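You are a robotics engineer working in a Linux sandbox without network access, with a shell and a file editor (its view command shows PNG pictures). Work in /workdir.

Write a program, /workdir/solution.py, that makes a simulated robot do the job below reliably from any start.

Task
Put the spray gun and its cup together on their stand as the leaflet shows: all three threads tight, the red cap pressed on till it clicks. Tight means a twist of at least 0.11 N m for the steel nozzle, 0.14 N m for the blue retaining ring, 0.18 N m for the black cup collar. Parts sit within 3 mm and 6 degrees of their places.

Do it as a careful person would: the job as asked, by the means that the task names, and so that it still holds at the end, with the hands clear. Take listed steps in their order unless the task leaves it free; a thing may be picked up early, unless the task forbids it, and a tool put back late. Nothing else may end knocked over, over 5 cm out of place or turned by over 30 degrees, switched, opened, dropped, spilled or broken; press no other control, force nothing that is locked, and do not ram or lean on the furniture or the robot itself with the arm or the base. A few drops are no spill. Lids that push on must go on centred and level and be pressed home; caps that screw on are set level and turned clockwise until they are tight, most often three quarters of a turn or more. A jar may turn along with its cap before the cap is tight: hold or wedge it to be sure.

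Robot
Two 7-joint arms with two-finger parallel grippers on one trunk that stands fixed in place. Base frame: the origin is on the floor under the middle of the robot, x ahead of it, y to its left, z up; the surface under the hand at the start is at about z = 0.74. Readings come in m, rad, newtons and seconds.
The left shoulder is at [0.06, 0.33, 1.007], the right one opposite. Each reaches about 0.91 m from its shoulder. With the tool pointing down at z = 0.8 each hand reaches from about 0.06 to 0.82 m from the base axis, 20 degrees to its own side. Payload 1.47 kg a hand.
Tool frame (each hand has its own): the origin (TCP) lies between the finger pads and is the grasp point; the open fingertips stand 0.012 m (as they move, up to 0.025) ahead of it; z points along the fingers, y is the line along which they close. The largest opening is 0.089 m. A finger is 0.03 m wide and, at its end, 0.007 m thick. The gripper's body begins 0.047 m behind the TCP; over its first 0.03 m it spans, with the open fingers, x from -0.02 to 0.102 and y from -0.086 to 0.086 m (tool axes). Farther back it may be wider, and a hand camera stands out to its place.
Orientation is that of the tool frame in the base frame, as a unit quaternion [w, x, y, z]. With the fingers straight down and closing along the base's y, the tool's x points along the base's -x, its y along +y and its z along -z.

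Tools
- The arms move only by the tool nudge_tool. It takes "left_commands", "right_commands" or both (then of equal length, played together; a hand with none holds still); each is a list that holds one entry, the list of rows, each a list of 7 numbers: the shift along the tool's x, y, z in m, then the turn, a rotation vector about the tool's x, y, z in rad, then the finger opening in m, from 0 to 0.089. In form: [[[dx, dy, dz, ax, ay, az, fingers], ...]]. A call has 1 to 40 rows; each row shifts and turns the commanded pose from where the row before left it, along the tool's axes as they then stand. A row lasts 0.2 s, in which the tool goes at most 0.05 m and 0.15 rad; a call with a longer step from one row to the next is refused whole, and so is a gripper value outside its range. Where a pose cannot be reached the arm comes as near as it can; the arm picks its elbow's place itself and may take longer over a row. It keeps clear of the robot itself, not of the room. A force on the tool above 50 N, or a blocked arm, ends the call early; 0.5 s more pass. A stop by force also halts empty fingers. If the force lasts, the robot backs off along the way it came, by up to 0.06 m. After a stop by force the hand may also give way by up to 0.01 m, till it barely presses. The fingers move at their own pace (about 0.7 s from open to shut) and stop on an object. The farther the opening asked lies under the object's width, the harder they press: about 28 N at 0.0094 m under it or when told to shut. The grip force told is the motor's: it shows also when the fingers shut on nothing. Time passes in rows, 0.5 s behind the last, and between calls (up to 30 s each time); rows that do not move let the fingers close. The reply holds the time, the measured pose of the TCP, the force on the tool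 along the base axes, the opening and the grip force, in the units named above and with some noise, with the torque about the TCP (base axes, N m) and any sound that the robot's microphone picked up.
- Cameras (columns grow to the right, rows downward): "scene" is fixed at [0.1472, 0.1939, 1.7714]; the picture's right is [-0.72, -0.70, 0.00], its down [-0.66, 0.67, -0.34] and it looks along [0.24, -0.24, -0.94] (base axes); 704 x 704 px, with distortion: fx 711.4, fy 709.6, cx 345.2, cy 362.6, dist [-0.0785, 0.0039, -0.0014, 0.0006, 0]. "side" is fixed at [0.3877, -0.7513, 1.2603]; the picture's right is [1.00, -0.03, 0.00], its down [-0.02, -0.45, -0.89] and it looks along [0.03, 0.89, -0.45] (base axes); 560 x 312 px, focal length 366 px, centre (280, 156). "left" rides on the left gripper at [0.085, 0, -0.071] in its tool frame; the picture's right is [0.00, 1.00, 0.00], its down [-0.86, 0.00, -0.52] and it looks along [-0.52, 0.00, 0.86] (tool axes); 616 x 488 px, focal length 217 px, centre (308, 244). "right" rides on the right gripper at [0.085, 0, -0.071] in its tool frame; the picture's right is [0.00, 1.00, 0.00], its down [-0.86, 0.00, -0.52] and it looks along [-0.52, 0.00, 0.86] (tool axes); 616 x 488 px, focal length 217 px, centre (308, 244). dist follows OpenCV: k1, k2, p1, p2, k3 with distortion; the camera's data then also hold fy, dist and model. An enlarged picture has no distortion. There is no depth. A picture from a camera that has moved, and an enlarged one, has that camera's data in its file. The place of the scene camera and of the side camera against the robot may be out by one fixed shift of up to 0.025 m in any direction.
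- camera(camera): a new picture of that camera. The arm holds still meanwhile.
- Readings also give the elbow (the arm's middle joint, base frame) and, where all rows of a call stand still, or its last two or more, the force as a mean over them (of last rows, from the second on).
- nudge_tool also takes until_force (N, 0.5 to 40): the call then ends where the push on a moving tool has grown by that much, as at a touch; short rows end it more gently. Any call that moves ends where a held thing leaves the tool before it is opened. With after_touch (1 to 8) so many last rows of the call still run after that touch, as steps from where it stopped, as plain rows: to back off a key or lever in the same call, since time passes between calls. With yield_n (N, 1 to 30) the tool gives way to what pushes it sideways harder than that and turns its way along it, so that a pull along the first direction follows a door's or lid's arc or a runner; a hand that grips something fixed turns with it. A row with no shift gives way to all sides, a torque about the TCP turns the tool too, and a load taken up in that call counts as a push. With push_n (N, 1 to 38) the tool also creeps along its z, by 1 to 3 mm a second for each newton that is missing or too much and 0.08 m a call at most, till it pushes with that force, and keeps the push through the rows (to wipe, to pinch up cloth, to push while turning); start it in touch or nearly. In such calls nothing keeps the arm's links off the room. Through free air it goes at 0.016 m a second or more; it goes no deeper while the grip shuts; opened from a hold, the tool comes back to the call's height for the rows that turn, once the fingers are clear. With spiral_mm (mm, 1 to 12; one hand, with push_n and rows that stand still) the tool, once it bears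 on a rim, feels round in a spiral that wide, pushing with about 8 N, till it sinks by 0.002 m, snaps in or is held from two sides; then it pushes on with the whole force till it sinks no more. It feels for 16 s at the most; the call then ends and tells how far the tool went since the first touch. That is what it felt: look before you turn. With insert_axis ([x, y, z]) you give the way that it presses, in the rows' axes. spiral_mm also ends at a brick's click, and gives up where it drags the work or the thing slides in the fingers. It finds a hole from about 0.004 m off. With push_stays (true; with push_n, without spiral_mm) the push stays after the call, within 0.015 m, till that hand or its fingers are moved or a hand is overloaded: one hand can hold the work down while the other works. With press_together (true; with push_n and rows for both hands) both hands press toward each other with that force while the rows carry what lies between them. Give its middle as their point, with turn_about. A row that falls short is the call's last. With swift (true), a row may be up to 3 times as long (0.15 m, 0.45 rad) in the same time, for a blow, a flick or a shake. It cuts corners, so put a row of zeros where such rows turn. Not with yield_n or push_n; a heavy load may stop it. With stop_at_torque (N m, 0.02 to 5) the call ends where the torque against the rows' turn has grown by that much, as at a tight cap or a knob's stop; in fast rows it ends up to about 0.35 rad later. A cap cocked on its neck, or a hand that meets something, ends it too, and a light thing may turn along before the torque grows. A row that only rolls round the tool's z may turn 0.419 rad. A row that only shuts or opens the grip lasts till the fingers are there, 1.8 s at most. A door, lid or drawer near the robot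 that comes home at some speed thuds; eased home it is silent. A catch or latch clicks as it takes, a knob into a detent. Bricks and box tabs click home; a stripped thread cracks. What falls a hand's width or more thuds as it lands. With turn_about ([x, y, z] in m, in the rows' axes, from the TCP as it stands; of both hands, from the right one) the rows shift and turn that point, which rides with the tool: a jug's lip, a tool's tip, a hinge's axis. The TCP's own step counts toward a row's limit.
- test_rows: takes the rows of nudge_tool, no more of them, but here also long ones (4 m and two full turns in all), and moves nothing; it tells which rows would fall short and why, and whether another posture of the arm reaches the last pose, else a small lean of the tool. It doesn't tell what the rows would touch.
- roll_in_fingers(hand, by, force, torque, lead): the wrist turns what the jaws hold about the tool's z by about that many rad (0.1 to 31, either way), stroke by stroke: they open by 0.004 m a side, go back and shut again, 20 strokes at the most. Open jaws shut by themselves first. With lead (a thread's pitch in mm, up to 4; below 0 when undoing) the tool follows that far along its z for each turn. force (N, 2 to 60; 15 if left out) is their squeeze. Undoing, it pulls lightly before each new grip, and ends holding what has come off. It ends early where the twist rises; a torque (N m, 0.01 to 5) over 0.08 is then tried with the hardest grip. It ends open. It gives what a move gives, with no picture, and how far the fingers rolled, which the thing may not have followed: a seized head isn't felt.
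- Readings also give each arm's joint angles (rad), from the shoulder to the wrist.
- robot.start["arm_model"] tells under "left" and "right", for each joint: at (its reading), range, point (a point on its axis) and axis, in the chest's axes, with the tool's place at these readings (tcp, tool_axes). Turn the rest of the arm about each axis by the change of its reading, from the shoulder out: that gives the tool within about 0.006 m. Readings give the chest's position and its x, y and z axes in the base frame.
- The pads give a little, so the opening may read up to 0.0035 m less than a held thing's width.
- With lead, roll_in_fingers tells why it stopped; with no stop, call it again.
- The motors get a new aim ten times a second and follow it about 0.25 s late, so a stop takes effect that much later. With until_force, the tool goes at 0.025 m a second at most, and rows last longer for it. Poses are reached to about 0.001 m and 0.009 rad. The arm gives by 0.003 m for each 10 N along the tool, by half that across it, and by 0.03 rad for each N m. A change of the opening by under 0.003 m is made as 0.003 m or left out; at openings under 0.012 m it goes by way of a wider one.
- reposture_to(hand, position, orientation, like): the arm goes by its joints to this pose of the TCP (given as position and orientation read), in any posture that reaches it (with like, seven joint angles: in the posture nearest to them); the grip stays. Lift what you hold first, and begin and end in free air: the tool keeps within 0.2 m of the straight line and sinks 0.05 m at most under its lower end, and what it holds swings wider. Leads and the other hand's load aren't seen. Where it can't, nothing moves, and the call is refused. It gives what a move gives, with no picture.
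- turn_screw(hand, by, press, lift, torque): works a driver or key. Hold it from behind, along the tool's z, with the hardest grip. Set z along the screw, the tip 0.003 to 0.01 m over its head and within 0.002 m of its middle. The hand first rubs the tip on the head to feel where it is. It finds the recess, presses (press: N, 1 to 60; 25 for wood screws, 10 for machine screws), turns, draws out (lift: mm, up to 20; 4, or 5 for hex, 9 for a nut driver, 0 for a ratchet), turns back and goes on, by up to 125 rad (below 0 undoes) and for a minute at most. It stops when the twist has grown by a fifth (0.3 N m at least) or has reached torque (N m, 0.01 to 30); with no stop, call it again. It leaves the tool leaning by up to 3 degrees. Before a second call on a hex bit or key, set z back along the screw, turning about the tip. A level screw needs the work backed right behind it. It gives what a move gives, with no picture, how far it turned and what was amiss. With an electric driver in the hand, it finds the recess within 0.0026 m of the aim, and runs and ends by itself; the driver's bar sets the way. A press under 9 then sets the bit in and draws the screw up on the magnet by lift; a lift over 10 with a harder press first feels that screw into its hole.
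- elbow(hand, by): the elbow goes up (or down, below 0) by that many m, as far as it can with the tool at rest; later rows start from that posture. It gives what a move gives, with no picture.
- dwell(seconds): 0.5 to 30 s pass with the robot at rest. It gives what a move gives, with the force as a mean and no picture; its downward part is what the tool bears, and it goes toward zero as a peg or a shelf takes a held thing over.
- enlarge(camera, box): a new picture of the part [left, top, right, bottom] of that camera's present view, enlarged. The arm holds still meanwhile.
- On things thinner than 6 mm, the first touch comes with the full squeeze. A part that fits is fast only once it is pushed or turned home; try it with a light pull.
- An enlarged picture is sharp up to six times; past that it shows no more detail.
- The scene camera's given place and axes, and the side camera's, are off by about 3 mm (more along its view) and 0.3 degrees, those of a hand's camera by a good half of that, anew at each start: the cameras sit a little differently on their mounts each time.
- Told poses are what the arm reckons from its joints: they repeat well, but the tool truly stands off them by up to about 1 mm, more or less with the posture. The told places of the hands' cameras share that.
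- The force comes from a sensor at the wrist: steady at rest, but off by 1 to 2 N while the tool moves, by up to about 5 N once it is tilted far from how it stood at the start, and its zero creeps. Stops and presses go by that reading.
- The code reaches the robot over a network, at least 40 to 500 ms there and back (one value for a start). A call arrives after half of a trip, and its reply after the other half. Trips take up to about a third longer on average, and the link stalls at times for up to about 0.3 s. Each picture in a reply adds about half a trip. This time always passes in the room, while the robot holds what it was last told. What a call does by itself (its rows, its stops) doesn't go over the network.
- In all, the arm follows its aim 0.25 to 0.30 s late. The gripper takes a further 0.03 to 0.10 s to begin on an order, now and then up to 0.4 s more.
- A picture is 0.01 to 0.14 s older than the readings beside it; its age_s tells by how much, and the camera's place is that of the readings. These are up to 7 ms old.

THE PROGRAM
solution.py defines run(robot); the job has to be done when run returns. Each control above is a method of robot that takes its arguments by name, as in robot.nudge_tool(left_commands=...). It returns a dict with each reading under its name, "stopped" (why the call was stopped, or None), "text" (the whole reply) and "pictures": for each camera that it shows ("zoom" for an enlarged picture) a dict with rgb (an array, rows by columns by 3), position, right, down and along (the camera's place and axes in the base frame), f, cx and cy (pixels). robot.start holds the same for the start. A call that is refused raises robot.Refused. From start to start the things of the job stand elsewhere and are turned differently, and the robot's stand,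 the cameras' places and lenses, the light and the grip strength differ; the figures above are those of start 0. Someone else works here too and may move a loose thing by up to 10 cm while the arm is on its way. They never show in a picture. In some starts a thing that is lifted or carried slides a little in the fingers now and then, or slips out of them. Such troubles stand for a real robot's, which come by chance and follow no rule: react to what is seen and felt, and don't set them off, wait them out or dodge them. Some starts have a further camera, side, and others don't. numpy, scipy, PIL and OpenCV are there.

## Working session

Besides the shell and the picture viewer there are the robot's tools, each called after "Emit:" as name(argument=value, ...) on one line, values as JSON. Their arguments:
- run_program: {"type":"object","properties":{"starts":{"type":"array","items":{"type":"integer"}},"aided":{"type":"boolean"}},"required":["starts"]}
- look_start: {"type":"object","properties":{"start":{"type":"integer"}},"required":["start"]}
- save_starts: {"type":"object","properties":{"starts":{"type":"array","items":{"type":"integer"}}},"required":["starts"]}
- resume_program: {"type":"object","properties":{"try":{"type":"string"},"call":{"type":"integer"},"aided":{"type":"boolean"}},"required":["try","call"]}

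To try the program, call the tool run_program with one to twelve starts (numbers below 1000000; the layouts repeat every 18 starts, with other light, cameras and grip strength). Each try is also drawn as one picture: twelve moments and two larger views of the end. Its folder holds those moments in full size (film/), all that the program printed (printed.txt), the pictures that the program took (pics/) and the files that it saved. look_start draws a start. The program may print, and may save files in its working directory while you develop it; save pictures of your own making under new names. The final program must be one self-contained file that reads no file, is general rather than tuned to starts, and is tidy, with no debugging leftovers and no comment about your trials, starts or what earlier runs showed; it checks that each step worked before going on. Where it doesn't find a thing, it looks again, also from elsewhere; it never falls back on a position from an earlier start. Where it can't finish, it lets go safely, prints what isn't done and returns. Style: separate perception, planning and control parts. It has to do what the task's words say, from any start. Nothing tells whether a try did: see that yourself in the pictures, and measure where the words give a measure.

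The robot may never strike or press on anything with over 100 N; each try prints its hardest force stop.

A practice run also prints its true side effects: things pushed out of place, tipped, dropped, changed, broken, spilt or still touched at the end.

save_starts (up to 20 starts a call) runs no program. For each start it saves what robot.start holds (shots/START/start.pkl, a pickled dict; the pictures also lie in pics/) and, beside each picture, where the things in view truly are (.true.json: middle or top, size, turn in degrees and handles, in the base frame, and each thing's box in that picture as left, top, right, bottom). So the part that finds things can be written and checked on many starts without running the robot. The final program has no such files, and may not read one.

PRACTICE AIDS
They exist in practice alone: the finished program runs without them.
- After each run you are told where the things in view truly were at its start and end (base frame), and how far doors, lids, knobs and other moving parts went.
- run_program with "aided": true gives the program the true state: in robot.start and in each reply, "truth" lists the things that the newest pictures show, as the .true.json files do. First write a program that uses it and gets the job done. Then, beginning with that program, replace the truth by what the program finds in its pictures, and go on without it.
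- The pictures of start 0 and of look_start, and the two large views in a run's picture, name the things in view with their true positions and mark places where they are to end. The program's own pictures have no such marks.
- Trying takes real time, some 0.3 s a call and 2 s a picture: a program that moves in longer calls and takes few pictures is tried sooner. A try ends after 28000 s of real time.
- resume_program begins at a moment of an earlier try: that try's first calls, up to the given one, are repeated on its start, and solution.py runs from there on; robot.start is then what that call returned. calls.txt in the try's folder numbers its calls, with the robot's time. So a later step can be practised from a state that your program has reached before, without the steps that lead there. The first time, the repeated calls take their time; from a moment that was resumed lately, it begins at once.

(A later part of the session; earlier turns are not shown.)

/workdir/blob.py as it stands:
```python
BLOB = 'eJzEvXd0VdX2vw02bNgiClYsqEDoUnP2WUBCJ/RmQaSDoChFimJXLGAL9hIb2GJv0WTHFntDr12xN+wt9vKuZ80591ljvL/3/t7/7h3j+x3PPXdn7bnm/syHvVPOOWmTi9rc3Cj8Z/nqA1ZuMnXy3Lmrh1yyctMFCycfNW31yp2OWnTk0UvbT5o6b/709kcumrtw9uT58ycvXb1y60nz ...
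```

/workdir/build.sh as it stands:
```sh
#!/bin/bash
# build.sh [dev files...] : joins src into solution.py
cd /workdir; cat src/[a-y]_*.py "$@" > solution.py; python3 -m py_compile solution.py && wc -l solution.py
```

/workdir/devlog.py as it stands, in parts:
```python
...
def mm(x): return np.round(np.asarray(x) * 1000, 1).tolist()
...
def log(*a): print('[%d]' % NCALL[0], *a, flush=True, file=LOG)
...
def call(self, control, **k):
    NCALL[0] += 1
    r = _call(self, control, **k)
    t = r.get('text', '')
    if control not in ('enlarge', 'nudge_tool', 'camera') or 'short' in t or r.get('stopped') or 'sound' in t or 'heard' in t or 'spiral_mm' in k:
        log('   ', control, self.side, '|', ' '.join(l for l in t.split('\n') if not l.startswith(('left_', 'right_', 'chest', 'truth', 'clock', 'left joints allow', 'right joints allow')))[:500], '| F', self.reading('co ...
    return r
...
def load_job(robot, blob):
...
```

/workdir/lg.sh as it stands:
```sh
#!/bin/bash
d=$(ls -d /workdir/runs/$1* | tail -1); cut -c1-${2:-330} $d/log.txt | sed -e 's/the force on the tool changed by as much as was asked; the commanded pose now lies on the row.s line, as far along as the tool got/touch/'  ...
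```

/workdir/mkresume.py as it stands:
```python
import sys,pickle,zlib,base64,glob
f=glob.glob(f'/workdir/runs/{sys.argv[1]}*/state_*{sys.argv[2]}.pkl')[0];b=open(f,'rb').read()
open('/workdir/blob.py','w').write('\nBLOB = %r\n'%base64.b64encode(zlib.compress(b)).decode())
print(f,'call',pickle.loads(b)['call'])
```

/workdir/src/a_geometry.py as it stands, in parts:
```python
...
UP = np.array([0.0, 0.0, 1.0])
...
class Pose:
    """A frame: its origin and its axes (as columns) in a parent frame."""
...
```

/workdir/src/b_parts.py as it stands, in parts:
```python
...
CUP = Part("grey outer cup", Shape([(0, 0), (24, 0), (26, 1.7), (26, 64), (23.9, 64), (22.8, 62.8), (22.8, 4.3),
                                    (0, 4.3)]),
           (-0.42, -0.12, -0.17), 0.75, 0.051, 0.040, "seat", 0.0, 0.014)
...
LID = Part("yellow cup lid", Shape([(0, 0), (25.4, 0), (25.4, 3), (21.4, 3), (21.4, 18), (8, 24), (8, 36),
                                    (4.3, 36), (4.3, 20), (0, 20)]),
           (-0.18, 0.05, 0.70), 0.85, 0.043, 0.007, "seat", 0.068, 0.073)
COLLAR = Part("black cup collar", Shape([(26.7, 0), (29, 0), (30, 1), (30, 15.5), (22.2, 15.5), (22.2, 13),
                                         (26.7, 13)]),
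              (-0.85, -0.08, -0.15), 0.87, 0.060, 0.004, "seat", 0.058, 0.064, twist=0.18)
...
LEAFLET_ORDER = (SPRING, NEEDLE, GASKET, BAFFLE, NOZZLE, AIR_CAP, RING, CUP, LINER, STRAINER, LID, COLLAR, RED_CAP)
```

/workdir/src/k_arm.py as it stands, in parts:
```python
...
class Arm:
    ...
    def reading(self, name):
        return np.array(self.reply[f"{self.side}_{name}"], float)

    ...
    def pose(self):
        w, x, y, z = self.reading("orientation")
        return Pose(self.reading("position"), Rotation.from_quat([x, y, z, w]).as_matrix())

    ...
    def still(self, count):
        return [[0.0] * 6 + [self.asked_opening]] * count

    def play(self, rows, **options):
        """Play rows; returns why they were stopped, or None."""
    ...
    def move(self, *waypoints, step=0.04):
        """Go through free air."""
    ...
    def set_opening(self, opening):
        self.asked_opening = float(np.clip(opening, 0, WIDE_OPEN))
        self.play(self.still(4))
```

```bash
cd /workdir && ./lg.sh 015 600
```

```text
[151] start t 245.8 roll 0.39 [0.5, 0.3, -1.6] F [-0.2  0.5  0.6] Tz -0.010 w 0.0213 g 16.9 [ 3.03 -0.86 -1.94  1.5  -0.81  1.34 -2.29]
[152]    truth [0.882, 0.906] -104.0 0
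[153]     roll_in_fingers right | fingers rolled: 11.554 strokes: 9 | F [-0.3  0.2 -0.1] T [-0.04 -0.04 -0.01]
[153] rolled t 307.6 roll 5.65 [-0.5, -0.0, -4.8] F [-0.3  0.2 -0.1] Tz -0.010 w 0.0325 g 0.1 [ 3.05 -0.8  -2.02  1.52 -0.74  1.28  2.93]
[154]    truth [0.88, 0.904] -47.0 0
[154] {'stopped': None, 'clock': 307.6, 'fingers rolled': 11.554, 'strokes': 9}
[155]     roll_in_fingers right | fingers rolled: 7.418 strokes: 5 stopped: the twist at the wrist rose to the torque asked for | F [-0.2  0.3 -0.3] T [-0.05 -0.02 -0.01]
[155] rolled t 351.4 roll 2.81 [-0.3, 0.5, -7.0] F [-0.2  0.3 -0.3] Tz -0.010 w 0.0320 g 0.1 [ 2.97 -1.03 -1.75  1.5  -1.01  1.45  0.21]
[156]    truth [0.878, 0.902] -106.0 0
[156] {'stopped': 'the twist at the wrist rose to the torque asked for', 'clock': 351.4, 'fingers rolled': 7.418, 'strokes': 5}
[157] shut t 353.3 roll 2.81 [-0.3, 0.5, -6.9] F [-0.2  0.4 -0.1] Tz -0.030 w 0.0203 g 25.0 [ 2.97 -1.03 -1.75  1.5  -1.01  1.45  0.21]
[158]   more t 354.8 roll 2.82 [-0.3, 0.5, -6.9] F [ 0.   0.  -0.2] Tz 0.040 w 0.0203 g 24.9 [ 2.97 -1.03 -1.75  1.5  -1.01  1.45  0.23]
[159]   more t 356.2 roll 2.84 [-0.3, 0.5, -6.9] F [-0.5  0.1 -0.2] Tz 0.040 w 0.0203 g 25.6 [ 2.97 -1.03 -1.75  1.5  -1.01  1.45  0.24]
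[160]   more t 357.7 roll 2.86 [-0.3, 0.5, -6.9] F [-0.1  0.4 -0.2] Tz 0.030 w 0.0203 g 25.6 [ 2.97 -1.03 -1.75  1.5  -1.01  1.45  0.26]
[161]   more t 359.2 roll 2.87 [-0.3, 0.5, -6.9] F [-0.1 -0.1  0.2] Tz 0.050 w 0.0203 g 24.8 [ 2.97 -1.03 -1.75  1.5  -1.01  1.44  0.27]
[162]   more t 360.7 roll 2.88 [-0.2, 0.6, -6.9] F [-0.4  0.1 -0.1] Tz 0.070 w 0.0203 g 25.1 [ 2.97 -1.02 -1.76  1.5  -1.01  1.44  0.28]
[163]   more t 362.2 roll 2.90 [-0.2, 0.6, -6.9] F [-0.2  0.  -0.1] Tz 0.050 w 0.0203 g 25.5 [ 2.97 -1.02 -1.76  1.5  -1.    1.44  0.3 ]
[164]   more t 363.7 roll 2.92 [-0.2, 0.6, -6.9] F [-0.2  0.2 -0.2] Tz 0.070 w 0.0203 g 25.4 [ 2.97 -1.02 -1.76  1.5  -1.    1.44  0.31]
[165]   more t 365.2 roll 2.93 [-0.2, 0.6, -6.9] F [-0.4  0.6 -0.3] Tz 0.070 w 0.0208 g 25.4 [ 2.97 -1.02 -1.76  1.5  -1.    1.44  0.33]
[166]   more t 366.7 roll 2.95 [-0.3, 0.5, -6.9] F [-0.4 -0.1 -0.1] Tz 0.090 w 0.0208 g 25.4 [ 2.97 -1.02 -1.76  1.49 -0.99  1.45  0.34]
[167]   more t 368.3 roll 2.96 [-0.2, 0.5, -6.9] F [-0.1  0.9 -0.3] Tz 0.070 w 0.0208 g 24.9 [ 2.97 -1.02 -1.77  1.49 -0.99  1.44  0.35]
[168]   more t 369.8 roll 2.97 [-0.2, 0.6, -6.9] F [-0.3  0.6 -0.2] Tz 0.130 w 0.0208 g 25.3 [ 2.97 -1.02 -1.77  1.49 -0.99  1.44  0.37]
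[169]   more t 371.3 roll 2.99 [-0.2, 0.6, -6.9] F [ 0.3  1.  -0.2] Tz 0.110 w 0.0208 g 25.7 [ 2.97 -1.02 -1.77  1.49 -0.99  1.44  0.38]
[170]   more t 372.8 roll 3.00 [-0.2, 0.6, -6.9] F [0.2 0.4 0.1] Tz 0.080 w 0.0208 g 25.6 [ 2.97 -1.01 -1.77  1.49 -0.99  1.44  0.39]
[171]   more t 374.3 roll 3.02 [-0.1, 0.6, -6.9] F [ 0.4  1.1 -0.2] Tz 0.110 w 0.0208 g 26.0 [ 2.98 -1.01 -1.77  1.49 -0.99  1.44  0.41]
[172]   more t 375.8 roll 3.03 [-0.2, 0.6, -6.9] F [ 0.1  1.1 -0.2] Tz 0.120 w 0.0208 g 25.1 [ 2.98 -1.01 -1.77  1.49 -0.99  1.44  0.42]
[173]   more t 377.3 roll 3.05 [-0.1, 0.6, -6.9] F [-0.1  0.  -0.1] Tz 0.120 w 0.0208 g 25.1 [ 2.98 -1.01 -1.78  1.49 -0.98  1.44  0.44]
[174]    truth [0.878, 0.902] -114.0 0
```

```bash
cd /workdir && tail -3 runs/015_start8/calls.txt | cut -c1-200; cat > ex8.py <<'EOF'
def run(robot):
    job, more = load_job(robot, BLOB)
    arm = [a for a in job.arms if a.side == more['side']][0]; held = Pose(*more['held']); part = LEAFLET_ORDER[len(job.bench.fitted)]
    home = job.homes[arm][part.home]
    def st(tag):
        log(tag, 't %.1f' % arm.reply['clock'], 'roll %.2f' % arm.roll, mm((arm.pose * held).origin - home), 'F', arm.reading('contact_force'), 'T', arm.reading('torque'), 'w %.4f g %.1f' % (arm.opening, arm.reading('finger_force')))
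    def tr():
        arm.call('camera', camera=arm.side); t = [t for t in arm.reply['truth'] if t['name'] == part.name][0]; log('   truth', t['foot_top_z'], t['yaw'], t['tilt'])
    arm.set_opening(0); st('shut')
    for i in range(24):
        arm.play([[0, 0, 0, 0, 0, 0.05, arm.asked_opening]] + arm.still(5)); st('  more')
        if i % 3 == 2: tr()
    log(arm.reply['text'])
EOF
./build.sh devlog.py blob.py ex8.py
```

```text
172 375.8 s nudge_tool
173 377.3 s nudge_tool
174 377.4 s camera
1211 solution.py
```

Emit:
resume_program(try="015_start8", call=174, aided=true)

```text
start 8: the program ran to its end; ended at 426 s after 33 calls; force stops 0; side effects: sg nozzle is still touched; picture: runs/016_start8/film.png
truly, at the start (base frame, m): needle spring middle [0.465, 0.235, 0.752], turned 95.0 degrees; paint needle middle [0.407, 0.056, 0.775], turned -95.0 degrees; white gasket middle [0.402, 0.001, 0.757], turned -95.0 degrees; black baffle ring middle [0.353, -0.125, 0.744], turned 48.0 degrees; brass air cap middle [0.379, -0.191, 0.758], turned -32.0 degrees; grey outer cup middle [0.616, 0.116, 0.772], turned -15.0 degrees; white cup liner middle [0.617, 0.326, 0.769], turned 150.0 degrees; green strainer middle [0.385, 0.364, 0.751], turned 44.0 degrees; yellow cup lid middle [0.317, -0.014, 0.758], turned 165.0 degrees; steel nozzle middle [0.445, -0.096, 0.752], turned -111.0 degrees; blue retaining ring middle [0.618, 0.001, 0.753], turned -145.0 degrees; black cup collar middle [0.383, 0.216, 0.748], turned 163.0 degrees; red spout cap middle [0.462, 0.0, 0.748], turned -105.0 degrees; parts block middle [0.406, 0.051, 0.748], turned -95.0 degrees
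truly, at the end (base frame, m): white gasket middle [0.52, 0.055, 0.867], turned -102.0 degrees; black baffle ring middle [0.52, 0.055, 0.873], turned 49.0 degrees; brass air cap middle [0.379, -0.191, 0.758], turned -32.0 degrees; grey outer cup middle [0.616, 0.116, 0.772], turned -15.0 degrees; white cup liner middle [0.617, 0.326, 0.769], turned 150.0 degrees; green strainer middle [0.385, 0.364, 0.751], turned 44.0 degrees; yellow cup lid middle [0.317, -0.014, 0.758], turned 165.0 degrees; steel nozzle middle [0.52, 0.055, 0.89], turned -118.0 degrees; blue retaining ring middle [0.618, 0.001, 0.753], turned -145.0 degrees; black cup collar middle [0.383, 0.216, 0.748], turned 163.0 degrees; red spout cap middle [0.462, 0.0, 0.748], turned -105.0 degrees; parts block middle [0.406, 0.051, 0.748], turned -95.0 degrees; spray gun leaflet middle [0.786, 0.004, 0.873], turned -97.0 degrees; white mailer right inner wall middle [0.437, 0.519, 0.741], turned to 0.0 degrees (shut 90.0, open 0.0); white mailer right front ear middle [0.358, 0.583, 0.741], turned to -0.0 degrees (shut 90.0, open 0.0); white mailer right wall top middle [0.437, 0.548, 0.741], turned to 0.0 degrees (shut 90.0, open 0.0)
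truly, parts that move: white mailer right inner wall turns from 90 (shut) to 0 (open) degrees: 0 at the start, 0 to 0 on the way, 0 at the end; white mailer right front ear turns from 90 (shut) to 0 (open) degrees: -0 at the start, -0 to -0 on the way, -0 at the end; white mailer right wall top turns from 90 (shut) to 0 (open) degrees: 0 at the start, 0 to 0 on the way, 0 at the end
```

```bash
cd /workdir && ./lg.sh 016 400
```

```text
[152] shut t 379.0 roll 3.05 [-0.1, 0.6, -7.0] F [0.  0.5 0.2] T [ 0.01 -0.02  0.05] w 0.0208 g 25.6
[153]   more t 380.9 roll 3.10 [-0.0, 0.6, -7.0] F [-0.4 -0.1 -0.2] T [-0.01 -0.06  0.12] w 0.0208 g 25.5
[154]   more t 382.7 roll 3.15 [0.0, 0.7, -7.0] F [-0.3  0.7 -0.1] T [-0.14 -0.1   0.09] w 0.0213 g 26.0
[155]   more t 384.7 roll 3.20 [0.0, 0.7, -7.0] F [ 0.3  0.9 -0.3] T [-0.02  0.    0.03] w 0.0213 g 26.0
[156]    truth [0.878, 0.902] -115.0 0
[157]   more t 386.8 roll 3.25 [0.1, 0.5, -7.0] F [-0.4  0.2 -0.2] T [-0.11 -0.09  0.08] w 0.0213 g 26.6
[158]   more t 388.7 roll 3.30 [0.2, 0.7, -7.0] F [0.1 0.3 0. ] T [ 0.   -0.05  0.03] w 0.0213 g 26.0
[159]   more t 390.6 roll 3.35 [0.3, 0.7, -7.1] F [-0.4  0.4 -0.2] T [-0.1  -0.08  0.02] w 0.0213 g 25.9
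[160]    truth [0.878, 0.902] -115.0 0
[161]   more t 392.7 roll 3.40 [0.3, 0.5, -7.1] F [ 0.5  0.4 -0.3] T [ 0.04  0.07 -0.06] w 0.0208 g 25.5
[162]   more t 394.6 roll 3.45 [0.1, 0.4, -7.1] F [-0.4  0.4  0. ] T [-0.06 -0.02 -0.04] w 0.0208 g 25.0
[163]   more t 396.5 roll 3.50 [0.1, 0.5, -7.1] F [ 0.   0.8 -0.1] T [-0.12 -0.12  0.07] w 0.0203 g 25.5
[164]    truth [0.878, 0.902] -115.0 0
[165]   more t 398.6 roll 3.55 [0.1, 0.4, -7.1] F [ 0.1  1.1 -0.3] T [-0.1  -0.07  0.06] w 0.0208 g 25.4
[166]   more t 400.5 roll 3.60 [-0.0, 0.3, -7.1] F [-0.9 -0.3  0.4] T [-0.16  0.02  0.1 ] w 0.0208 g 25.7
[167]   more t 402.4 roll 3.65 [-0.1, 0.4, -7.1] F [-0.7  0.1 -0.2] T [ 0.   -0.08  0.09] w 0.0208 g 25.6
[168]    truth [0.878, 0.902] -116.0 0
[169]   more t 404.5 roll 3.70 [-0.0, 0.3, -7.1] F [ 0.   0.  -0.3] T [ 0.02 -0.04  0.09] w 0.0213 g 26.5
[170]   more t 406.4 roll 3.75 [-0.0, 0.3, -7.1] F [-0.9 -0.8  0.2] T [-0.05 -0.06  0.08] w 0.0213 g 26.2
[171]   more t 408.3 roll 3.80 [-0.0, 0.3, -7.2] F [-0.5  0.2 -0.1] T [-0.15  0.01  0.03] w 0.0213 g 26.2
[172]    truth [0.878, 0.902] -117.0 0
[173]   more t 410.4 roll 3.85 [-0.0, 0.3, -7.2] F [-0.7 -0.5  0.2] T [-0.06 -0.06  0.01] w 0.0213 g 25.9
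[174]   more t 412.3 roll 3.90 [0.0, 0.3, -7.2] F [ 0.   0.9 -0.3] T [-0.02 -0.06  0.02] w 0.0208 g 25.6
[175]   more t 414.2 roll 3.95 [0.1, 0.2, -7.2] F [ 0.2  0.9 -0.3] T [-0.08 -0.04 -0.05] w 0.0208 g 25.6
[176]    truth [0.878, 0.902] -117.0 0
[177]   more t 416.3 roll 4.00 [0.2, 0.2, -7.2] F [-0.1 -0.4 -0.2] T [-0.04  0.   -0.02] w 0.0208 g 24.9
[178]   more t 418.2 roll 4.05 [0.2, 0.2, -7.3] F [-0.7 -0.5  0.3] T [-0.03  0.01  0.1 ] w 0.0203 g 24.9
[179]   more t 420.1 roll 4.09 [0.2, 0.1, -7.3] F [-0.8 -0.5  0.2] T [-0.02 -0.05  0.13] w 0.0208 g 25.1
[180]    truth [0.878, 0.902] -117.0 0
[181]   more t 422.2 roll 4.14 [0.3, 0.0, -7.3] F [-0.8 -0.9  0.6] T [-0.09 -0.01  0.1 ] w 0.0208 g 25.6
[182]   more t 424.1 roll 4.20 [0.2, 0.1, -7.3] F [-0.8 -0.6 -0.1] T [ 0.04 -0.06  0.11] w 0.0208 g 25.6
[183]   more t 426.0 roll 4.25 [0.1, 0.1, -7.3] F [-1.3 -1.1  0.5] T [-0.03 -0.01  0.08] w 0.0213 g 26.2
[184]    truth [0.878, 0.902] -118.0 0
[184] taken
```

```bash
cd /workdir && cat > ex8.py <<'EOF'
def run(robot):
    job, more = load_job(robot, BLOB)
    arm = [a for a in job.arms if a.side == more['side']][0]; held = Pose(*more['held']); part = LEAFLET_ORDER[len(job.bench.fitted)]
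    home = job.homes[arm][part.home]
    def st(tag):
        log(tag, 't %.1f' % arm.reply['clock'], 'roll %.2f' % arm.roll, mm((arm.pose * held).origin - home), 'F', arm.reading('contact_force'), 'T', arm.reading('torque'), 'w %.4f g %.1f' % (arm.opening, arm.reading('finger_force')))
    def tr():
        arm.call('camera', camera=arm.side); t = [t for t in arm.reply['truth'] if t['name'] == part.name][0]; log('   truth', t['foot_top_z'], t['yaw'], t['tilt'])
    def series(n=8):
        v = []
        for i in range(n): arm.play(arm.still(1)); v.append(arm.reading('torque')[2])
        log('    series', np.array(v))
    st('start'); tr()
    for tq in (0.15, 0.15, 0.2, 0.25, 0.3, 0.4):
        r = arm.call('roll_in_fingers', hand=arm.side, by=1.0, force=28, lead=1.5, torque=tq); st('rolled %.2f' % tq); tr()
    arm.play([[0, 0, 0, 0, 0, -0.4, arm.asked_opening]] * 5 + arm.still(1))
    for tq in (0.1, 0.15, 0.2, 0.25, 0.3):
        arm.set_opening(0); series(4)
        arm.play([[0, 0, 0, 0, 0, 0.04, 0]] * 10, stop_at_torque=tq); st('own %.2f' % tq); series(); tr()
        arm.set_opening(0.03)
    arm.set_opening(0); 
    for i in range(10):
        arm.play([[0, 0, 0, 0, 0, -0.03, 0]]); st('undo')
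        if i % 3 == 2: tr()
EOF
./build.sh devlog.py blob.py ex8.py
```

```text
1222 solution.py
```

Emit:
resume_program(try="015_start8", call=156, aided=true)

```text
start 8: the program ran to its end; ended at 517 s after 108 calls; force stops 0; side effects: sg nozzle is still touched; picture: runs/017_start8/film.png
truly, at the start (base frame, m): needle spring middle [0.465, 0.235, 0.752], turned 95.0 degrees; paint needle middle [0.407, 0.056, 0.775], turned -95.0 degrees; white gasket middle [0.402, 0.001, 0.757], turned -95.0 degrees; black baffle ring middle [0.353, -0.125, 0.744], turned 48.0 degrees; brass air cap middle [0.379, -0.191, 0.758], turned -32.0 degrees; grey outer cup middle [0.616, 0.116, 0.772], turned -15.0 degrees; white cup liner middle [0.617, 0.326, 0.769], turned 150.0 degrees; green strainer middle [0.385, 0.364, 0.751], turned 44.0 degrees; yellow cup lid middle [0.317, -0.014, 0.758], turned 165.0 degrees; steel nozzle middle [0.445, -0.096, 0.752], turned -111.0 degrees; blue retaining ring middle [0.618, 0.001, 0.753], turned -145.0 degrees; black cup collar middle [0.383, 0.216, 0.748], turned 163.0 degrees; red spout cap middle [0.462, 0.0, 0.748], turned -105.0 degrees; parts block middle [0.406, 0.051, 0.748], turned -95.0 degrees
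truly, at the end (base frame, m): white gasket middle [0.52, 0.055, 0.867], turned -99.0 degrees; black baffle ring middle [0.52, 0.055, 0.873], turned 54.0 degrees; brass air cap middle [0.379, -0.191, 0.758], turned -32.0 degrees; grey outer cup middle [0.616, 0.116, 0.772], turned -15.0 degrees; white cup liner middle [0.617, 0.326, 0.769], turned 150.0 degrees; green strainer middle [0.385, 0.364, 0.751], turned 44.0 degrees; yellow cup lid middle [0.317, -0.014, 0.758], turned 165.0 degrees; steel nozzle middle [0.52, 0.055, 0.89], turned -114.0 degrees; blue retaining ring middle [0.618, 0.001, 0.753], turned -145.0 degrees; black cup collar middle [0.383, 0.216, 0.748], turned 163.0 degrees; red spout cap middle [0.462, 0.0, 0.748], turned -105.0 degrees; parts block middle [0.406, 0.051, 0.748], turned -95.0 degrees; spray gun leaflet middle [0.786, 0.004, 0.873], turned -97.0 degrees; white mailer right inner wall middle [0.437, 0.519, 0.741], turned to 0.0 degrees (shut 90.0, open 0.0); white mailer right front ear middle [0.358, 0.583, 0.741], turned to -0.0 degrees (shut 90.0, open 0.0); white mailer right wall top middle [0.437, 0.548, 0.741], turned to 0.0 degrees (shut 90.0, open 0.0)
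truly, parts that move: white mailer right inner wall turns from 90 (shut) to 0 (open) degrees: 0 at the start, 0 to 0 on the way, 0 at the end; white mailer right front ear turns from 90 (shut) to 0 (open) degrees: -0 at the start, -0 to -0 on the way, -0 at the end; white mailer right wall top turns from 90 (shut) to 0 (open) degrees: 0 at the start, 0 to 0 on the way, 0 at the end
```

```bash
cd /workdir && ./lg.sh 017 300
```

```text
[151] start t 351.5 roll 2.81 [-0.2, 0.5, -6.9] F [-0.2  0.3 -0.1] T [-0.05 -0.02 -0.02] w 0.0320 g 0.1
[152]    truth [0.878, 0.902] -106.0 0
[153]     roll_in_fingers right | fingers rolled: 0.035 strokes: 2 stopped: the twist at the wrist rose to the torque asked for | F [-0.3  0.4 -0.2] T [-0.06 -0.05 -0.02]
[153] rolled 0.15 t 363.3 roll 2.87 [-0.2, 0.6, -7.1] F [-0.3  0.4 -0.2] T [-0.06 -0.05 -0.02] w 0.0320 g 0.1
[154]    truth [0.878, 0.902] -110.0 0
[155]     roll_in_fingers right | fingers rolled: 0.017 strokes: 2 stopped: the twist at the wrist rose to the torque asked for | F [-0.4  0.2 -0.1] T [-0.04 -0.06 -0.01]
[155] rolled 0.15 t 375.3 roll 2.91 [-0.1, 0.5, -7.0] F [-0.4  0.2 -0.1] T [-0.04 -0.06 -0.01] w 0.0320 g 0.1
[156]    truth [0.878, 0.902] -112.0 0
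[157]     roll_in_fingers right | fingers rolled: 0.035 strokes: 2 stopped: the twist at the wrist rose to the torque asked for | F [-0.4  0.3 -0.1] T [-0.04 -0.07 -0.01]
[157] rolled 0.20 t 386.7 roll 2.98 [-0.3, 0.3, -7.1] F [-0.4  0.3 -0.1] T [-0.04 -0.07 -0.01] w 0.0320 g 0.0
[158]    truth [0.878, 0.902] -114.0 0
[159]     roll_in_fingers right | fingers rolled: 0.995 strokes: 2 | F [-0.4  0.  -0.2] T [-0.01 -0.05 -0.01]
[159] rolled 0.25 t 401.4 roll 3.99 [-0.1, 0.1, -7.3] F [-0.4  0.  -0.2] T [-0.01 -0.05 -0.01] w 0.0320 g 0.1
[160]    truth [0.878, 0.902] -115.0 0
[161]     roll_in_fingers right | fingers rolled: 0.768 strokes: 2 stopped: the twist at the wrist rose to the torque asked for | F [-0.3  0.3 -0.2] T [-0.05 -0.04 -0.01]
[161] rolled 0.30 t 415.7 roll 4.09 [-0.6, 0.2, -7.6] F [-0.3  0.3 -0.2] T [-0.05 -0.04 -0.01] w 0.0320 g 0.0
[162]    truth [0.878, 0.902] -116.0 0
[163]     roll_in_fingers right | fingers rolled: 0.995 strokes: 1 | F [-0.1  0.3 -0.2] T [-0.05 -0.02 -0.02]
[163] rolled 0.40 t 422.2 roll 5.10 [-0.5, 0.5, -8.3] F [-0.1  0.3 -0.2] T [-0.05 -0.02 -0.02] w 0.0320 g 0.0
[164]    truth [0.878, 0.902] -116.0 0
[170]     series [0.02 0.02 0.04 0.04]
[171]     right | stopped in row 2 (right hand): the torque grew by the amount asked; the commanded pose is now the measured one | F [-0.9  0.3  0.2] T [-0.07 -0.06 -0.07]
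[171] own 0.10 t 430.4 roll 3.11 [-0.7, 0.4, -7.8] F [-0.9  0.3  0.2] T [-0.07 -0.06 -0.07] w 0.0208 g 26.8
[179]     series [-0.02  0.03  0.05  0.06  0.08  0.06  0.07  0.07]
[180]    truth [0.878, 0.902] -116.0 0
[186]     series [0.07 0.06 0.07 0.04]
[187]     right | stopped in row 2 (right hand): the torque grew by the amount asked; the commanded pose is now the measured one | F [-0.6 -0.1 -0.4] T [ 0.02 -0.02 -0.07]
[187] own 0.15 t 445.8 roll 3.13 [-0.7, 0.4, -7.9] F [-0.6 -0.1 -0.4] T [ 0.02 -0.02 -0.07] w 0.0213 g 27.5
[195]     series [-0.04  0.    0.04  0.05  0.06  0.04  0.06  0.07]
[196]    truth [0.878, 0.902] -116.0 0
[202]     series [0.   0.05 0.03 0.05]
[203] own 0.20 t 463.5 roll 3.52 [-0.6, 0.4, -8.0] F [ 0.5 -0.1 -0.4] T [0.   0.01 0.13] w 0.0203 g 28.5
[211]     series [0.04 0.04 0.06 0.01 0.   0.04 0.01 0.03]
[212]    truth [0.878, 0.902] -116.0 0
[218]     series [-0.01  0.    0.    0.01]
[219]     right | stopped in row 3 (right hand): the torque grew by the amount asked; the commanded pose is now the measured one | F [-0.5  0.  -0.2] T [-0.04 -0.03 -0.05]
[219] own 0.25 t 478.9 roll 3.56 [-0.7, 0.4, -8.0] F [-0.5  0.  -0.2] T [-0.04 -0.03 -0.05] w 0.0208 g 28.5
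[227]     series [-0.01  0.    0.01  0.02  0.05  0.04  0.05  0.05]
[228]    truth [0.878, 0.902] -117.0 0
[234]     series [0.05 0.04 0.06 0.06]
[235] own 0.30 t 496.4 roll 3.96 [-0.4, 0.5, -8.1] F [ 0.5  0.2 -0.4] T [-0.06  0.01  0.02] w 0.0208 g 28.1
[243]     series [-0.07 -0.06 -0.07 -0.04 -0.03 -0.05 -0.07 -0.06]
[244]    truth [0.878, 0.902] -117.0 0
[247] undo t 508.0 roll 3.94 [-0.3, 0.5, -8.0] F [ 0.1  0.4 -0.3] T [ 0.   -0.02 -0.23] w 0.0208 g 27.8
[248] undo t 508.9 roll 3.90 [-0.3, 0.4, -8.0] F [ 0.   0.8 -0.1] T [-0.08 -0.01 -0.19] w 0.0208 g 27.9
[249] undo t 509.8 roll 3.87 [-0.4, 0.4, -8.1] F [-0.4  0.2  0. ] T [-0.1  -0.02 -0.16] w 0.0213 g 28.1
[250]    truth [0.878, 0.902] -116.0 0
[251] undo t 510.9 roll 3.84 [-0.3, 0.4, -8.1] F [ 0.2  0.6 -0.3] T [ 0.05 -0.04 -0.18] w 0.0213 g 28.1
[252] undo t 511.8 roll 3.82 [-0.4, 0.4, -8.1] F [-0.2 -0.4 -0.1] T [ 0.05  0.04 -0.17] w 0.0213 g 27.9
[253] undo t 512.8 roll 3.78 [-0.4, 0.4, -8.1] F [-0.1 -0.7  0.1] T [ 0.09  0.01 -0.03] w 0.0213 g 27.8
[254]    truth [0.878, 0.902] -115.0 0
[255] undo t 513.9 roll 3.76 [-0.4, 0.4, -8.1] F [-0.3 -0.2 -0.1] T [ 0.05 -0.03 -0.12] w 0.0213 g 27.8
[256] undo t 514.8 roll 3.73 [-0.3, 0.4, -8.1] F [-0.2  0.3 -0.4] T [-0.09 -0.02 -0.13] w 0.0213 g 28.2
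[257] undo t 515.6 roll 3.69 [-0.3, 0.4, -8.1] F [-0.1  0.   0. ] T [ 0.05 -0.03 -0.11] w 0.0213 g 27.8
[258]    truth [0.878, 0.902] -114.0 0
[259] undo t 516.8 roll 3.66 [-0.3, 0.4, -8.1] F [0.  0.2 0. ] T [-0.02 -0.01 -0.11] w 0.0213 g 27.5
```

```bash
cd /workdir
cat > ex8.py <<'EOF'
def run(robot):
    job, more = load_job(robot, BLOB)
    arm = [a for a in job.arms if a.side == more['side']][0]; held = Pose(*more['held']); part = LEAFLET_ORDER[len(job.bench.fitted)]
    home = job.homes[arm][part.home]
    def st(tag):
        log(tag, 'roll %.2f' % arm.roll, mm((arm.pose * held).origin - home), 'F', arm.reading('contact_force'), 'T', arm.reading('torque'), 'w %.4f g %.1f' % (arm.opening, arm.reading('finger_force')))
    def tr():
        arm.call('camera', camera=arm.side); log('   truth', [(t['name'].split()[-1], t['foot_top_z'][0], t['yaw'], t['tilt']) for t in arm.reply['truth'] if t['name'] in (part.name, CUP.name, LID.name)])
    st('start'); tr(); total = 0
    z0 = arm.pose.origin[2]; xy = arm.pose.origin.copy()
    for stroke in range(13):
        arm.set_opening(part.width - 0.008)
        arm.play([[0, 0, 0.002, 0, 0, 0, arm.asked_opening]] + arm.still(2)); st('  pressed')
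        for half in range(2):
            r0 = arm.roll
            stop = arm.play([[0, 0, 0.0015 * 0.2 / 6.283, 0, 0, 0.2, arm.asked_opening]] * 5, stop_at_torque=0.3)
            total += arm.roll - r0; st('turn %.1f' % total)
            if stop: break
        if stroke % 2 or stroke > 7: tr()
        if stop: break
        arm.play([[0, 0, -0.002, 0, 0, 0, arm.asked_opening]] + arm.still(1))
        arm.set_opening(part.width + 0.008)
        arm.move(arm.reach.pose([xy[0], xy[1], z0 - min(total * 0.0015 / 6.283, 0.0045)], 0.4))
EOF
python3 mkresume.py 014 collar_on && ./build.sh devlog.py blob.py ex8.py
```

```text
/workdir/runs/014_start8/state_black_cup_collar_on.pkl call 347
1221 solution.py
```

Emit:
resume_program(try="014_start8", call=347, aided=true)

```text
start 8: the program ran to its end; ended at 745 s after 101 calls; force stops 0; side effects: none; picture: runs/018_start8/film.png
truly, at the start (base frame, m): needle spring middle [0.465, 0.235, 0.752], turned 95.0 degrees; paint needle middle [0.407, 0.056, 0.775], turned -95.0 degrees; white gasket middle [0.402, 0.001, 0.757], turned -95.0 degrees; black baffle ring middle [0.353, -0.125, 0.744], turned 48.0 degrees; brass air cap middle [0.379, -0.191, 0.758], turned -32.0 degrees; grey outer cup middle [0.616, 0.116, 0.772], turned -15.0 degrees; white cup liner middle [0.617, 0.326, 0.769], turned 150.0 degrees; green strainer middle [0.385, 0.364, 0.751], turned 44.0 degrees; yellow cup lid middle [0.317, -0.014, 0.758], turned 165.0 degrees; steel nozzle middle [0.445, -0.096, 0.752], turned -111.0 degrees; blue retaining ring middle [0.618, 0.001, 0.753], turned -145.0 degrees; black cup collar middle [0.383, 0.216, 0.748], turned 163.0 degrees; red spout cap middle [0.462, 0.0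, 0.748], turned -105.0 degrees; parts block middle [0.406, 0.051, 0.748], turned -95.0 degrees
truly, at the end (base frame, m): white gasket middle [0.52, 0.056, 0.867], turned -101.0 degrees; black baffle ring middle [0.52, 0.056, 0.873], turned 79.0 degrees; brass air cap middle [0.521, 0.055, 0.898], turned -90.0 degrees; grey outer cup middle [0.521, 0.16, 0.78], turned -66.0 degrees; white cup liner middle [0.521, 0.16, 0.785], turned 75.0 degrees; green strainer middle [0.521, 0.16, 0.819], turned -34.0 degrees; yellow cup lid middle [0.521, 0.16, 0.834], turned 107.0 degrees; blue retaining ring middle [0.521, 0.057, 0.904], turned -136.0 degrees; black cup collar middle [0.521, 0.16, 0.814], turned 177.0 degrees; red spout cap middle [0.462, 0.0, 0.748], turned -105.0 degrees; parts block middle [0.406, 0.051, 0.748], turned -95.0 degrees; spray gun leaflet middle [0.786, 0.004, 0.873], turned -97.0 degrees; orange brush box middle [0.585, 0.475, 0.748], turned -6.0 degrees; white mailer right inner wall middle [0.437, 0.519, 0.741], turned to 0.0 degrees (shut 90.0, open 0.0); green thumb nut middle [0.523, -0.474, 0.748], turned 90.0 degrees; white mailer right wall top middle [0.437, 0.548, 0.741], turned to 0.0 degrees (shut 90.0, open 0.0)
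truly, parts that move: white mailer right inner wall turns from 90 (shut) to 0 (open) degrees: 0 at the start, 0 to 0 on the way, 0 at the end; white mailer right front ear turns from 90 (shut) to 0 (open) degrees: -0 at the start, -0 to -0 on the way, -0 at the end; white mailer right wall top turns from 90 (shut) to 0 (open) degrees: 0 at the start, 0 to 0 on the way, 0 at the end; white mailer right lid wing turns from 90 (shut) to 0 (open) degrees: 0 at the start, 0 to 0 on the way, 0 at the end; white mailer right back ear turns from 90 (shut) to 0 (open) degrees: 0 at the start, 0 to 0 on the way, 0 at the end; white mailer right outer wall turns from 90 (shut) to 0 (open) degrees: -0 at the start, -0 to -0 on the way, -0 at the end
```

```bash
cd /workdir && ./lg.sh 018 300
```

```text
[347] start roll 0.40 [0.4, 0.0, 62.3] F [-0.4  0.   1.2] T [ 0.   -0.06  0.  ] w 0.0601 g 16.7
[348]    truth [('cup', 0.748, -14.0, 0), ('lid', 0.816, 160.0, 0), ('collar', 0.81, -133.0, 1)]
[350]   pressed roll 0.40 [0.1, -0.1, 62.2] F [-0.6  0.7  4.1] T [ 0.01 -0.09  0.01] w 0.0601 g 22.3
[351] turn 1.0 roll 1.40 [0.4, 0.1, 62.0] F [-1.5  0.5  4.4] T [ 0.03 -0.05  0.01] w 0.0601 g 21.9
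[352] turn 2.0 roll 2.40 [-0.0, 0.6, 61.5] F [-1.7  0.5  5. ] T [ 0.02 -0.01  0.03] w 0.0601 g 21.9
[357]   pressed roll 0.40 [-0.0, 0.7, 61.9] F [-1.8  0.2  4.4] T [0.04 0.03 0.01] w 0.0601 g 24.1
[358] turn 3.0 roll 1.40 [0.1, 0.6, 61.7] F [-1.9  0.3  4.6] T [0.02 0.05 0.02] w 0.0601 g 24.7
[359] turn 4.0 roll 2.40 [0.2, 0.7, 61.5] F [-2.  0.  5.] T [0.12 0.04 0.02] w 0.0601 g 25.4
[360]    truth [('cup', 0.748, -18.0, 0), ('lid', 0.816, 156.0, 0), ('collar', 0.809, -2.0, 0)]
[365]   pressed roll 0.40 [0.8, -1.3, 62.1] F [-1.7 -0.2  4.7] T [0.09 0.   0.02] w 0.0601 g 23.0
[366] turn 5.0 roll 1.40 [0.2, -0.9, 61.9] F [-2.7  0.1  4.8] T [0.05 0.09 0.03] w 0.0601 g 22.3
[367] turn 6.0 roll 2.40 [-0.0, -0.2, 61.8] F [-3.2  1.2  5.9] T [0.13 0.06 0.04] w 0.0601 g 22.0
[372]   pressed roll 0.40 [0.6, -0.8, 60.5] F [-1.7  0.2  4.2] T [0.03 0.04 0.01] w 0.0595 g 21.7
[373] turn 7.0 roll 1.40 [0.4, -0.6, 60.4] F [-2.4  0.4  4.5] T [0.07 0.01 0.04] w 0.0595 g 22.5
[374] turn 8.0 roll 2.40 [0.1, -0.2, 60.3] F [-3.2  1.4  5.2] T [0.12 0.03 0.03] w 0.0595 g 21.6
[375]    truth [('cup', 0.748, -24.0, 0), ('lid', 0.816, 149.0, 0), ('collar', 0.808, 128.0, 0)]
[380]   pressed roll 0.41 [0.5, 0.7, 60.6] F [-2.5 -0.1  4.6] T [ 0.09 -0.02  0.02] w 0.0593 g 21.8
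[381] turn 9.0 roll 1.40 [0.7, 0.5, 60.5] F [-2.7  0.6  4.7] T [0.03 0.04 0.03] w 0.0593 g 22.2
[382] turn 10.0 roll 2.40 [0.8, 0.6, 60.1] F [-2.1  0.4  4.8] T [ 0.09 -0.02  0.03] w 0.0593 g 21.7
[387]   pressed roll 0.40 [1.0, 0.4, 60.2] F [-2.2  0.1  4.7] T [0.08 0.01 0.03] w 0.0588 g 19.0
[388] turn 11.0 roll 1.40 [0.6, 0.3, 60.0] F [-2.2  0.3  4.7] T [0.07 0.   0.04] w 0.0588 g 19.4
[389] turn 12.0 roll 2.40 [0.2, 0.1, 59.8] F [-3.   0.6  5. ] T [0.01 0.09 0.04] w 0.0588 g 19.5
[390]    truth [('cup', 0.748, -25.0, 0), ('lid', 0.816, 148.0, 0), ('collar', 0.807, -101.0, 0)]
[395]   pressed roll 0.40 [1.0, 0.1, 60.6] F [-2.   0.1  4.4] T [ 0.07 -0.01  0.02] w 0.0593 g 22.1
[396] turn 13.0 roll 1.40 [0.5, 0.1, 60.4] F [-2.5  0.2  4.1] T [ 0.07 -0.01  0.04] w 0.0593 g 22.6
[397] turn 14.0 roll 2.40 [0.2, 0.0, 60.1] F [-2.7  0.4  4.6] T [ 0.04 -0.03  0.03] w 0.0593 g 22.1
[402]   pressed roll 0.40 [0.5, 0.2, 58.9] F [-2.1  0.1  4.4] T [ 0.06 -0.04  0.02] w 0.0595 g 22.0
[403] turn 15.0 roll 1.39 [0.3, 0.1, 58.7] F [-2.5  0.5  4.7] T [ 0.05 -0.03  0.04] w 0.0595 g 22.0
[404] turn 16.0 roll 2.39 [0.1, 0.2, 58.5] F [-2.5  0.4  4.9] T [0.06 0.03 0.03] w 0.0595 g 22.5
[405]    truth [('cup', 0.748, -27.0, 0), ('lid', 0.816, 146.0, 0), ('collar', 0.806, 30.0, 0)]
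[410]   pressed roll 0.40 [0.3, 0.5, 58.6] F [-1.9  0.2  4.3] T [0.06 0.03 0.03] w 0.0595 g 22.7
[411] turn 17.0 roll 1.40 [0.3, 0.1, 58.5] F [-2.2  0.9  4.5] T [-0.03  0.01  0.04] w 0.0595 g 22.4
[412] turn 18.0 roll 2.40 [0.5, 0.4, 58.1] F [-1.8  0.6  4.5] T [ 0.1  -0.03  0.03] w 0.0595 g 22.7
[413]    truth [('cup', 0.748, -27.0, 0), ('lid', 0.816, 146.0, 0), ('collar', 0.806, -84.0, 0)]
[418]   pressed roll 0.40 [0.7, 0.1, 58.5] F [-2.2  0.   4.3] T [0.08 0.04 0.02] w 0.0601 g 22.3
[419] turn 19.0 roll 1.40 [0.1, 0.1, 58.4] F [-2.1  0.4  4.4] T [0.03 0.13 0.06] w 0.0601 g 22.1
[420] turn 20.0 roll 2.40 [0.4, 0.5, 58.5] F [-3.5  0.5  5.4] T [0.08 0.1  0.08] w 0.0601 g 22.9
[421]    truth [('cup', 0.748, -82.0, 1), ('lid', 0.816, 91.0, 1), ('collar', 0.805, 161.0, 1)]
[426]   pressed roll 0.40 [0.4, 0.4, 58.8] F [-2.1  0.1  4.2] T [ 0.09 -0.01  0.02] w 0.0601 g 24.5
[427] turn 21.0 roll 1.40 [0.3, 0.3, 58.8] F [-2.8  0.1  4.5] T [0.06 0.02 0.06] w 0.0601 g 24.6
[428] turn 22.0 roll 2.39 [-0.0, 0.6, 58.8] F [-2.   0.1  4. ] T [ 0.05 -0.02  0.04] w 0.0601 g 25.4
[429]    truth [('cup', 0.748, 164.0, 0), ('lid', 0.816, -24.0, 0), ('collar', 0.805, 47.0, 0)]
[434]   pressed roll 0.40 [1.1, -0.7, 56.6] F [-1.7  0.1  4.2] T [0.07 0.03 0.02] w 0.0601 g 23.9
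[435] turn 23.0 roll 1.40 [-0.1, -0.7, 56.4] F [-3.3  0.   5.2] T [-0.04  0.15  0.1 ] w 0.0601 g 24.9
[436] turn 24.0 roll 2.40 [-0.1, 0.6, 56.9] F [-4.5  0.6  5.9] T [0.15 0.13 0.07] w 0.0601 g 24.4
[437]    truth [('cup', 0.748, 50.0, 1), ('lid', 0.816, -138.0, 1), ('collar', 0.805, -67.0, 1)]
[442]   pressed roll 0.40 [1.0, -0.6, 57.1] F [-1.6 -0.1  4. ] T [0.08 0.04 0.01] w 0.0601 g 24.8
[443] turn 25.0 roll 1.39 [0.1, -0.7, 57.2] F [-4.  -0.4  5.8] T [0.04 0.11 0.1 ] w 0.0601 g 24.6
[444] turn 26.0 roll 2.40 [-0.7, 0.1, 57.4] F [-4.6  0.6  6. ] T [0.17 0.12 0.06] w 0.0601 g 25.0
[445]    truth [('cup', 0.748, -66.0, 1), ('lid', 0.816, 107.0, 1), ('collar', 0.805, 177.0, 1)]
```

```bash
cd /workdir && cat > ex8.py <<'EOF'
def run(robot):
    job, more = load_job(robot, BLOB)
    arm = [a for a in job.arms if a.side == more['side']][0]; held = Pose(*more['held']); part = LEAFLET_ORDER[len(job.bench.fitted)]
    home = job.homes[arm][part.home]
    def st(tag):
        log(tag, 'roll %.2f' % arm.roll, mm((arm.pose * held).origin - home), 'F', arm.reading('contact_force'), 'T', arm.reading('torque'), 'w %.4f g %.1f' % (arm.opening, arm.reading('finger_force')))
    def tr():
        arm.call('camera', camera=arm.side); T = {t['name']: t for t in arm.reply['truth']}
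        log('   truth', [(t['name'].split()[-1], t['foot_top_z'][0], t['yaw'], t['tilt']) for t in arm.reply['truth'] if t['name'] in (part.name, CUP.name, LID.name)], 'rel', (T[COLLAR.name]['yaw'] - T[CUP.name]['yaw']) % 360)
    st('start'); tr()
    for push in (12, 18, 25):
        arm.set_opening(part.width + 0.008)
        arm.move(Pose(home + UP * 0.059, arm.reach.pose(home, 0.5).axes) * Pose(-held.origin))
        arm.set_opening(0); st('shut')
        arm.play([[0, 0, 0.002, 0, 0, 0, 0]] * 6 + arm.still(2), until_force=push); st('touch')
        arm.play(arm.still(8), push_n=push); st('pushed')
        for i in range(6):
            arm.play([[0, 0, 0, 0, 0, 0.04, 0]] * 2, push_n=push); st('turn')
            if i % 2: tr()
EOF
./build.sh devlog.py blob.py ex8.py
```

```text
1217 solution.py
```

Emit:
resume_program(try="018_start8", call=421, aided=true)

```text
start 8: the program ran to its end; ended at 753 s after 45 calls; force stops 0; side effects: sg lid is still touched; sg collar is still touched; picture: runs/019_start8/film.png
truly, at the start (base frame, m): needle spring middle [0.465, 0.235, 0.752], turned 95.0 degrees; paint needle middle [0.407, 0.056, 0.775], turned -95.0 degrees; white gasket middle [0.402, 0.001, 0.757], turned -95.0 degrees; black baffle ring middle [0.353, -0.125, 0.744], turned 48.0 degrees; brass air cap middle [0.379, -0.191, 0.758], turned -32.0 degrees; grey outer cup middle [0.616, 0.116, 0.772], turned -15.0 degrees; white cup liner middle [0.617, 0.326, 0.769], turned 150.0 degrees; green strainer middle [0.385, 0.364, 0.751], turned 44.0 degrees; yellow cup lid middle [0.317, -0.014, 0.758], turned 165.0 degrees; steel nozzle middle [0.445, -0.096, 0.752], turned -111.0 degrees; blue retaining ring middle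 [0.618, 0.001, 0.753], turned -145.0 degrees; black cup collar middle [0.383, 0.216, 0.748], turned 163.0 degrees; red spout cap middle [0.462, 0.0, 0.748], turned -105.0 degrees; parts block middle [0.406, 0.051, 0.748], turned -95.0 degrees
truly, at the end (base frame, m): black baffle ring middle [0.52, 0.056, 0.873], turned 79.0 degrees; brass air cap middle [0.521, 0.055, 0.898], turned -90.0 degrees; grey outer cup middle [0.52, 0.161, 0.78], turned -143.0 degrees; yellow cup lid middle [0.52, 0.161, 0.834], turned 30.0 degrees; blue retaining ring middle [0.521, 0.057, 0.904], turned -136.0 degrees; black cup collar middle [0.52, 0.161, 0.814], turned 93.0 degrees; red spout cap middle [0.462, 0.0, 0.748], turned -105.0 degrees; parts block middle [0.406, 0.051, 0.748], turned -95.0 degrees; spray gun leaflet middle [0.786, 0.004, 0.873], turned -97.0 degrees; orange brush box middle [0.585, 0.475, 0.748], turned -6.0 degrees; white mailer right inner wall middle [0.437, 0.519, 0.741], turned to 0.0 degrees (shut 90.0, open 0.0); green thumb nut middle [0.523, -0.474, 0.748], turned 90.0 degrees; white mailer right wall top middle [0.437, 0.548, 0.741], turned to 0.0 degrees (shut 90.0, open 0.0); steel washer middle [0.59, -0.472, 0.757], turned 90.0 degrees; washer rest middle [0.59, -0.472, 0.748], turned -90.0 degrees; white mailer right back ear middle [0.516, 0.583, 0.741], turned to 0.0 degrees (shut 90.0, open 0.0)
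truly, parts that move: white mailer right inner wall turns from 90 (shut) to 0 (open) degrees: 0 at the start, 0 to 0 on the way, 0 at the end; white mailer right wall top turns from 90 (shut) to 0 (open) degrees: 0 at the start, 0 to 0 on the way, 0 at the end; white mailer right back ear turns from 90 (shut) to 0 (open) degrees: 0 at the start, 0 to 0 on the way, 0 at the end
```

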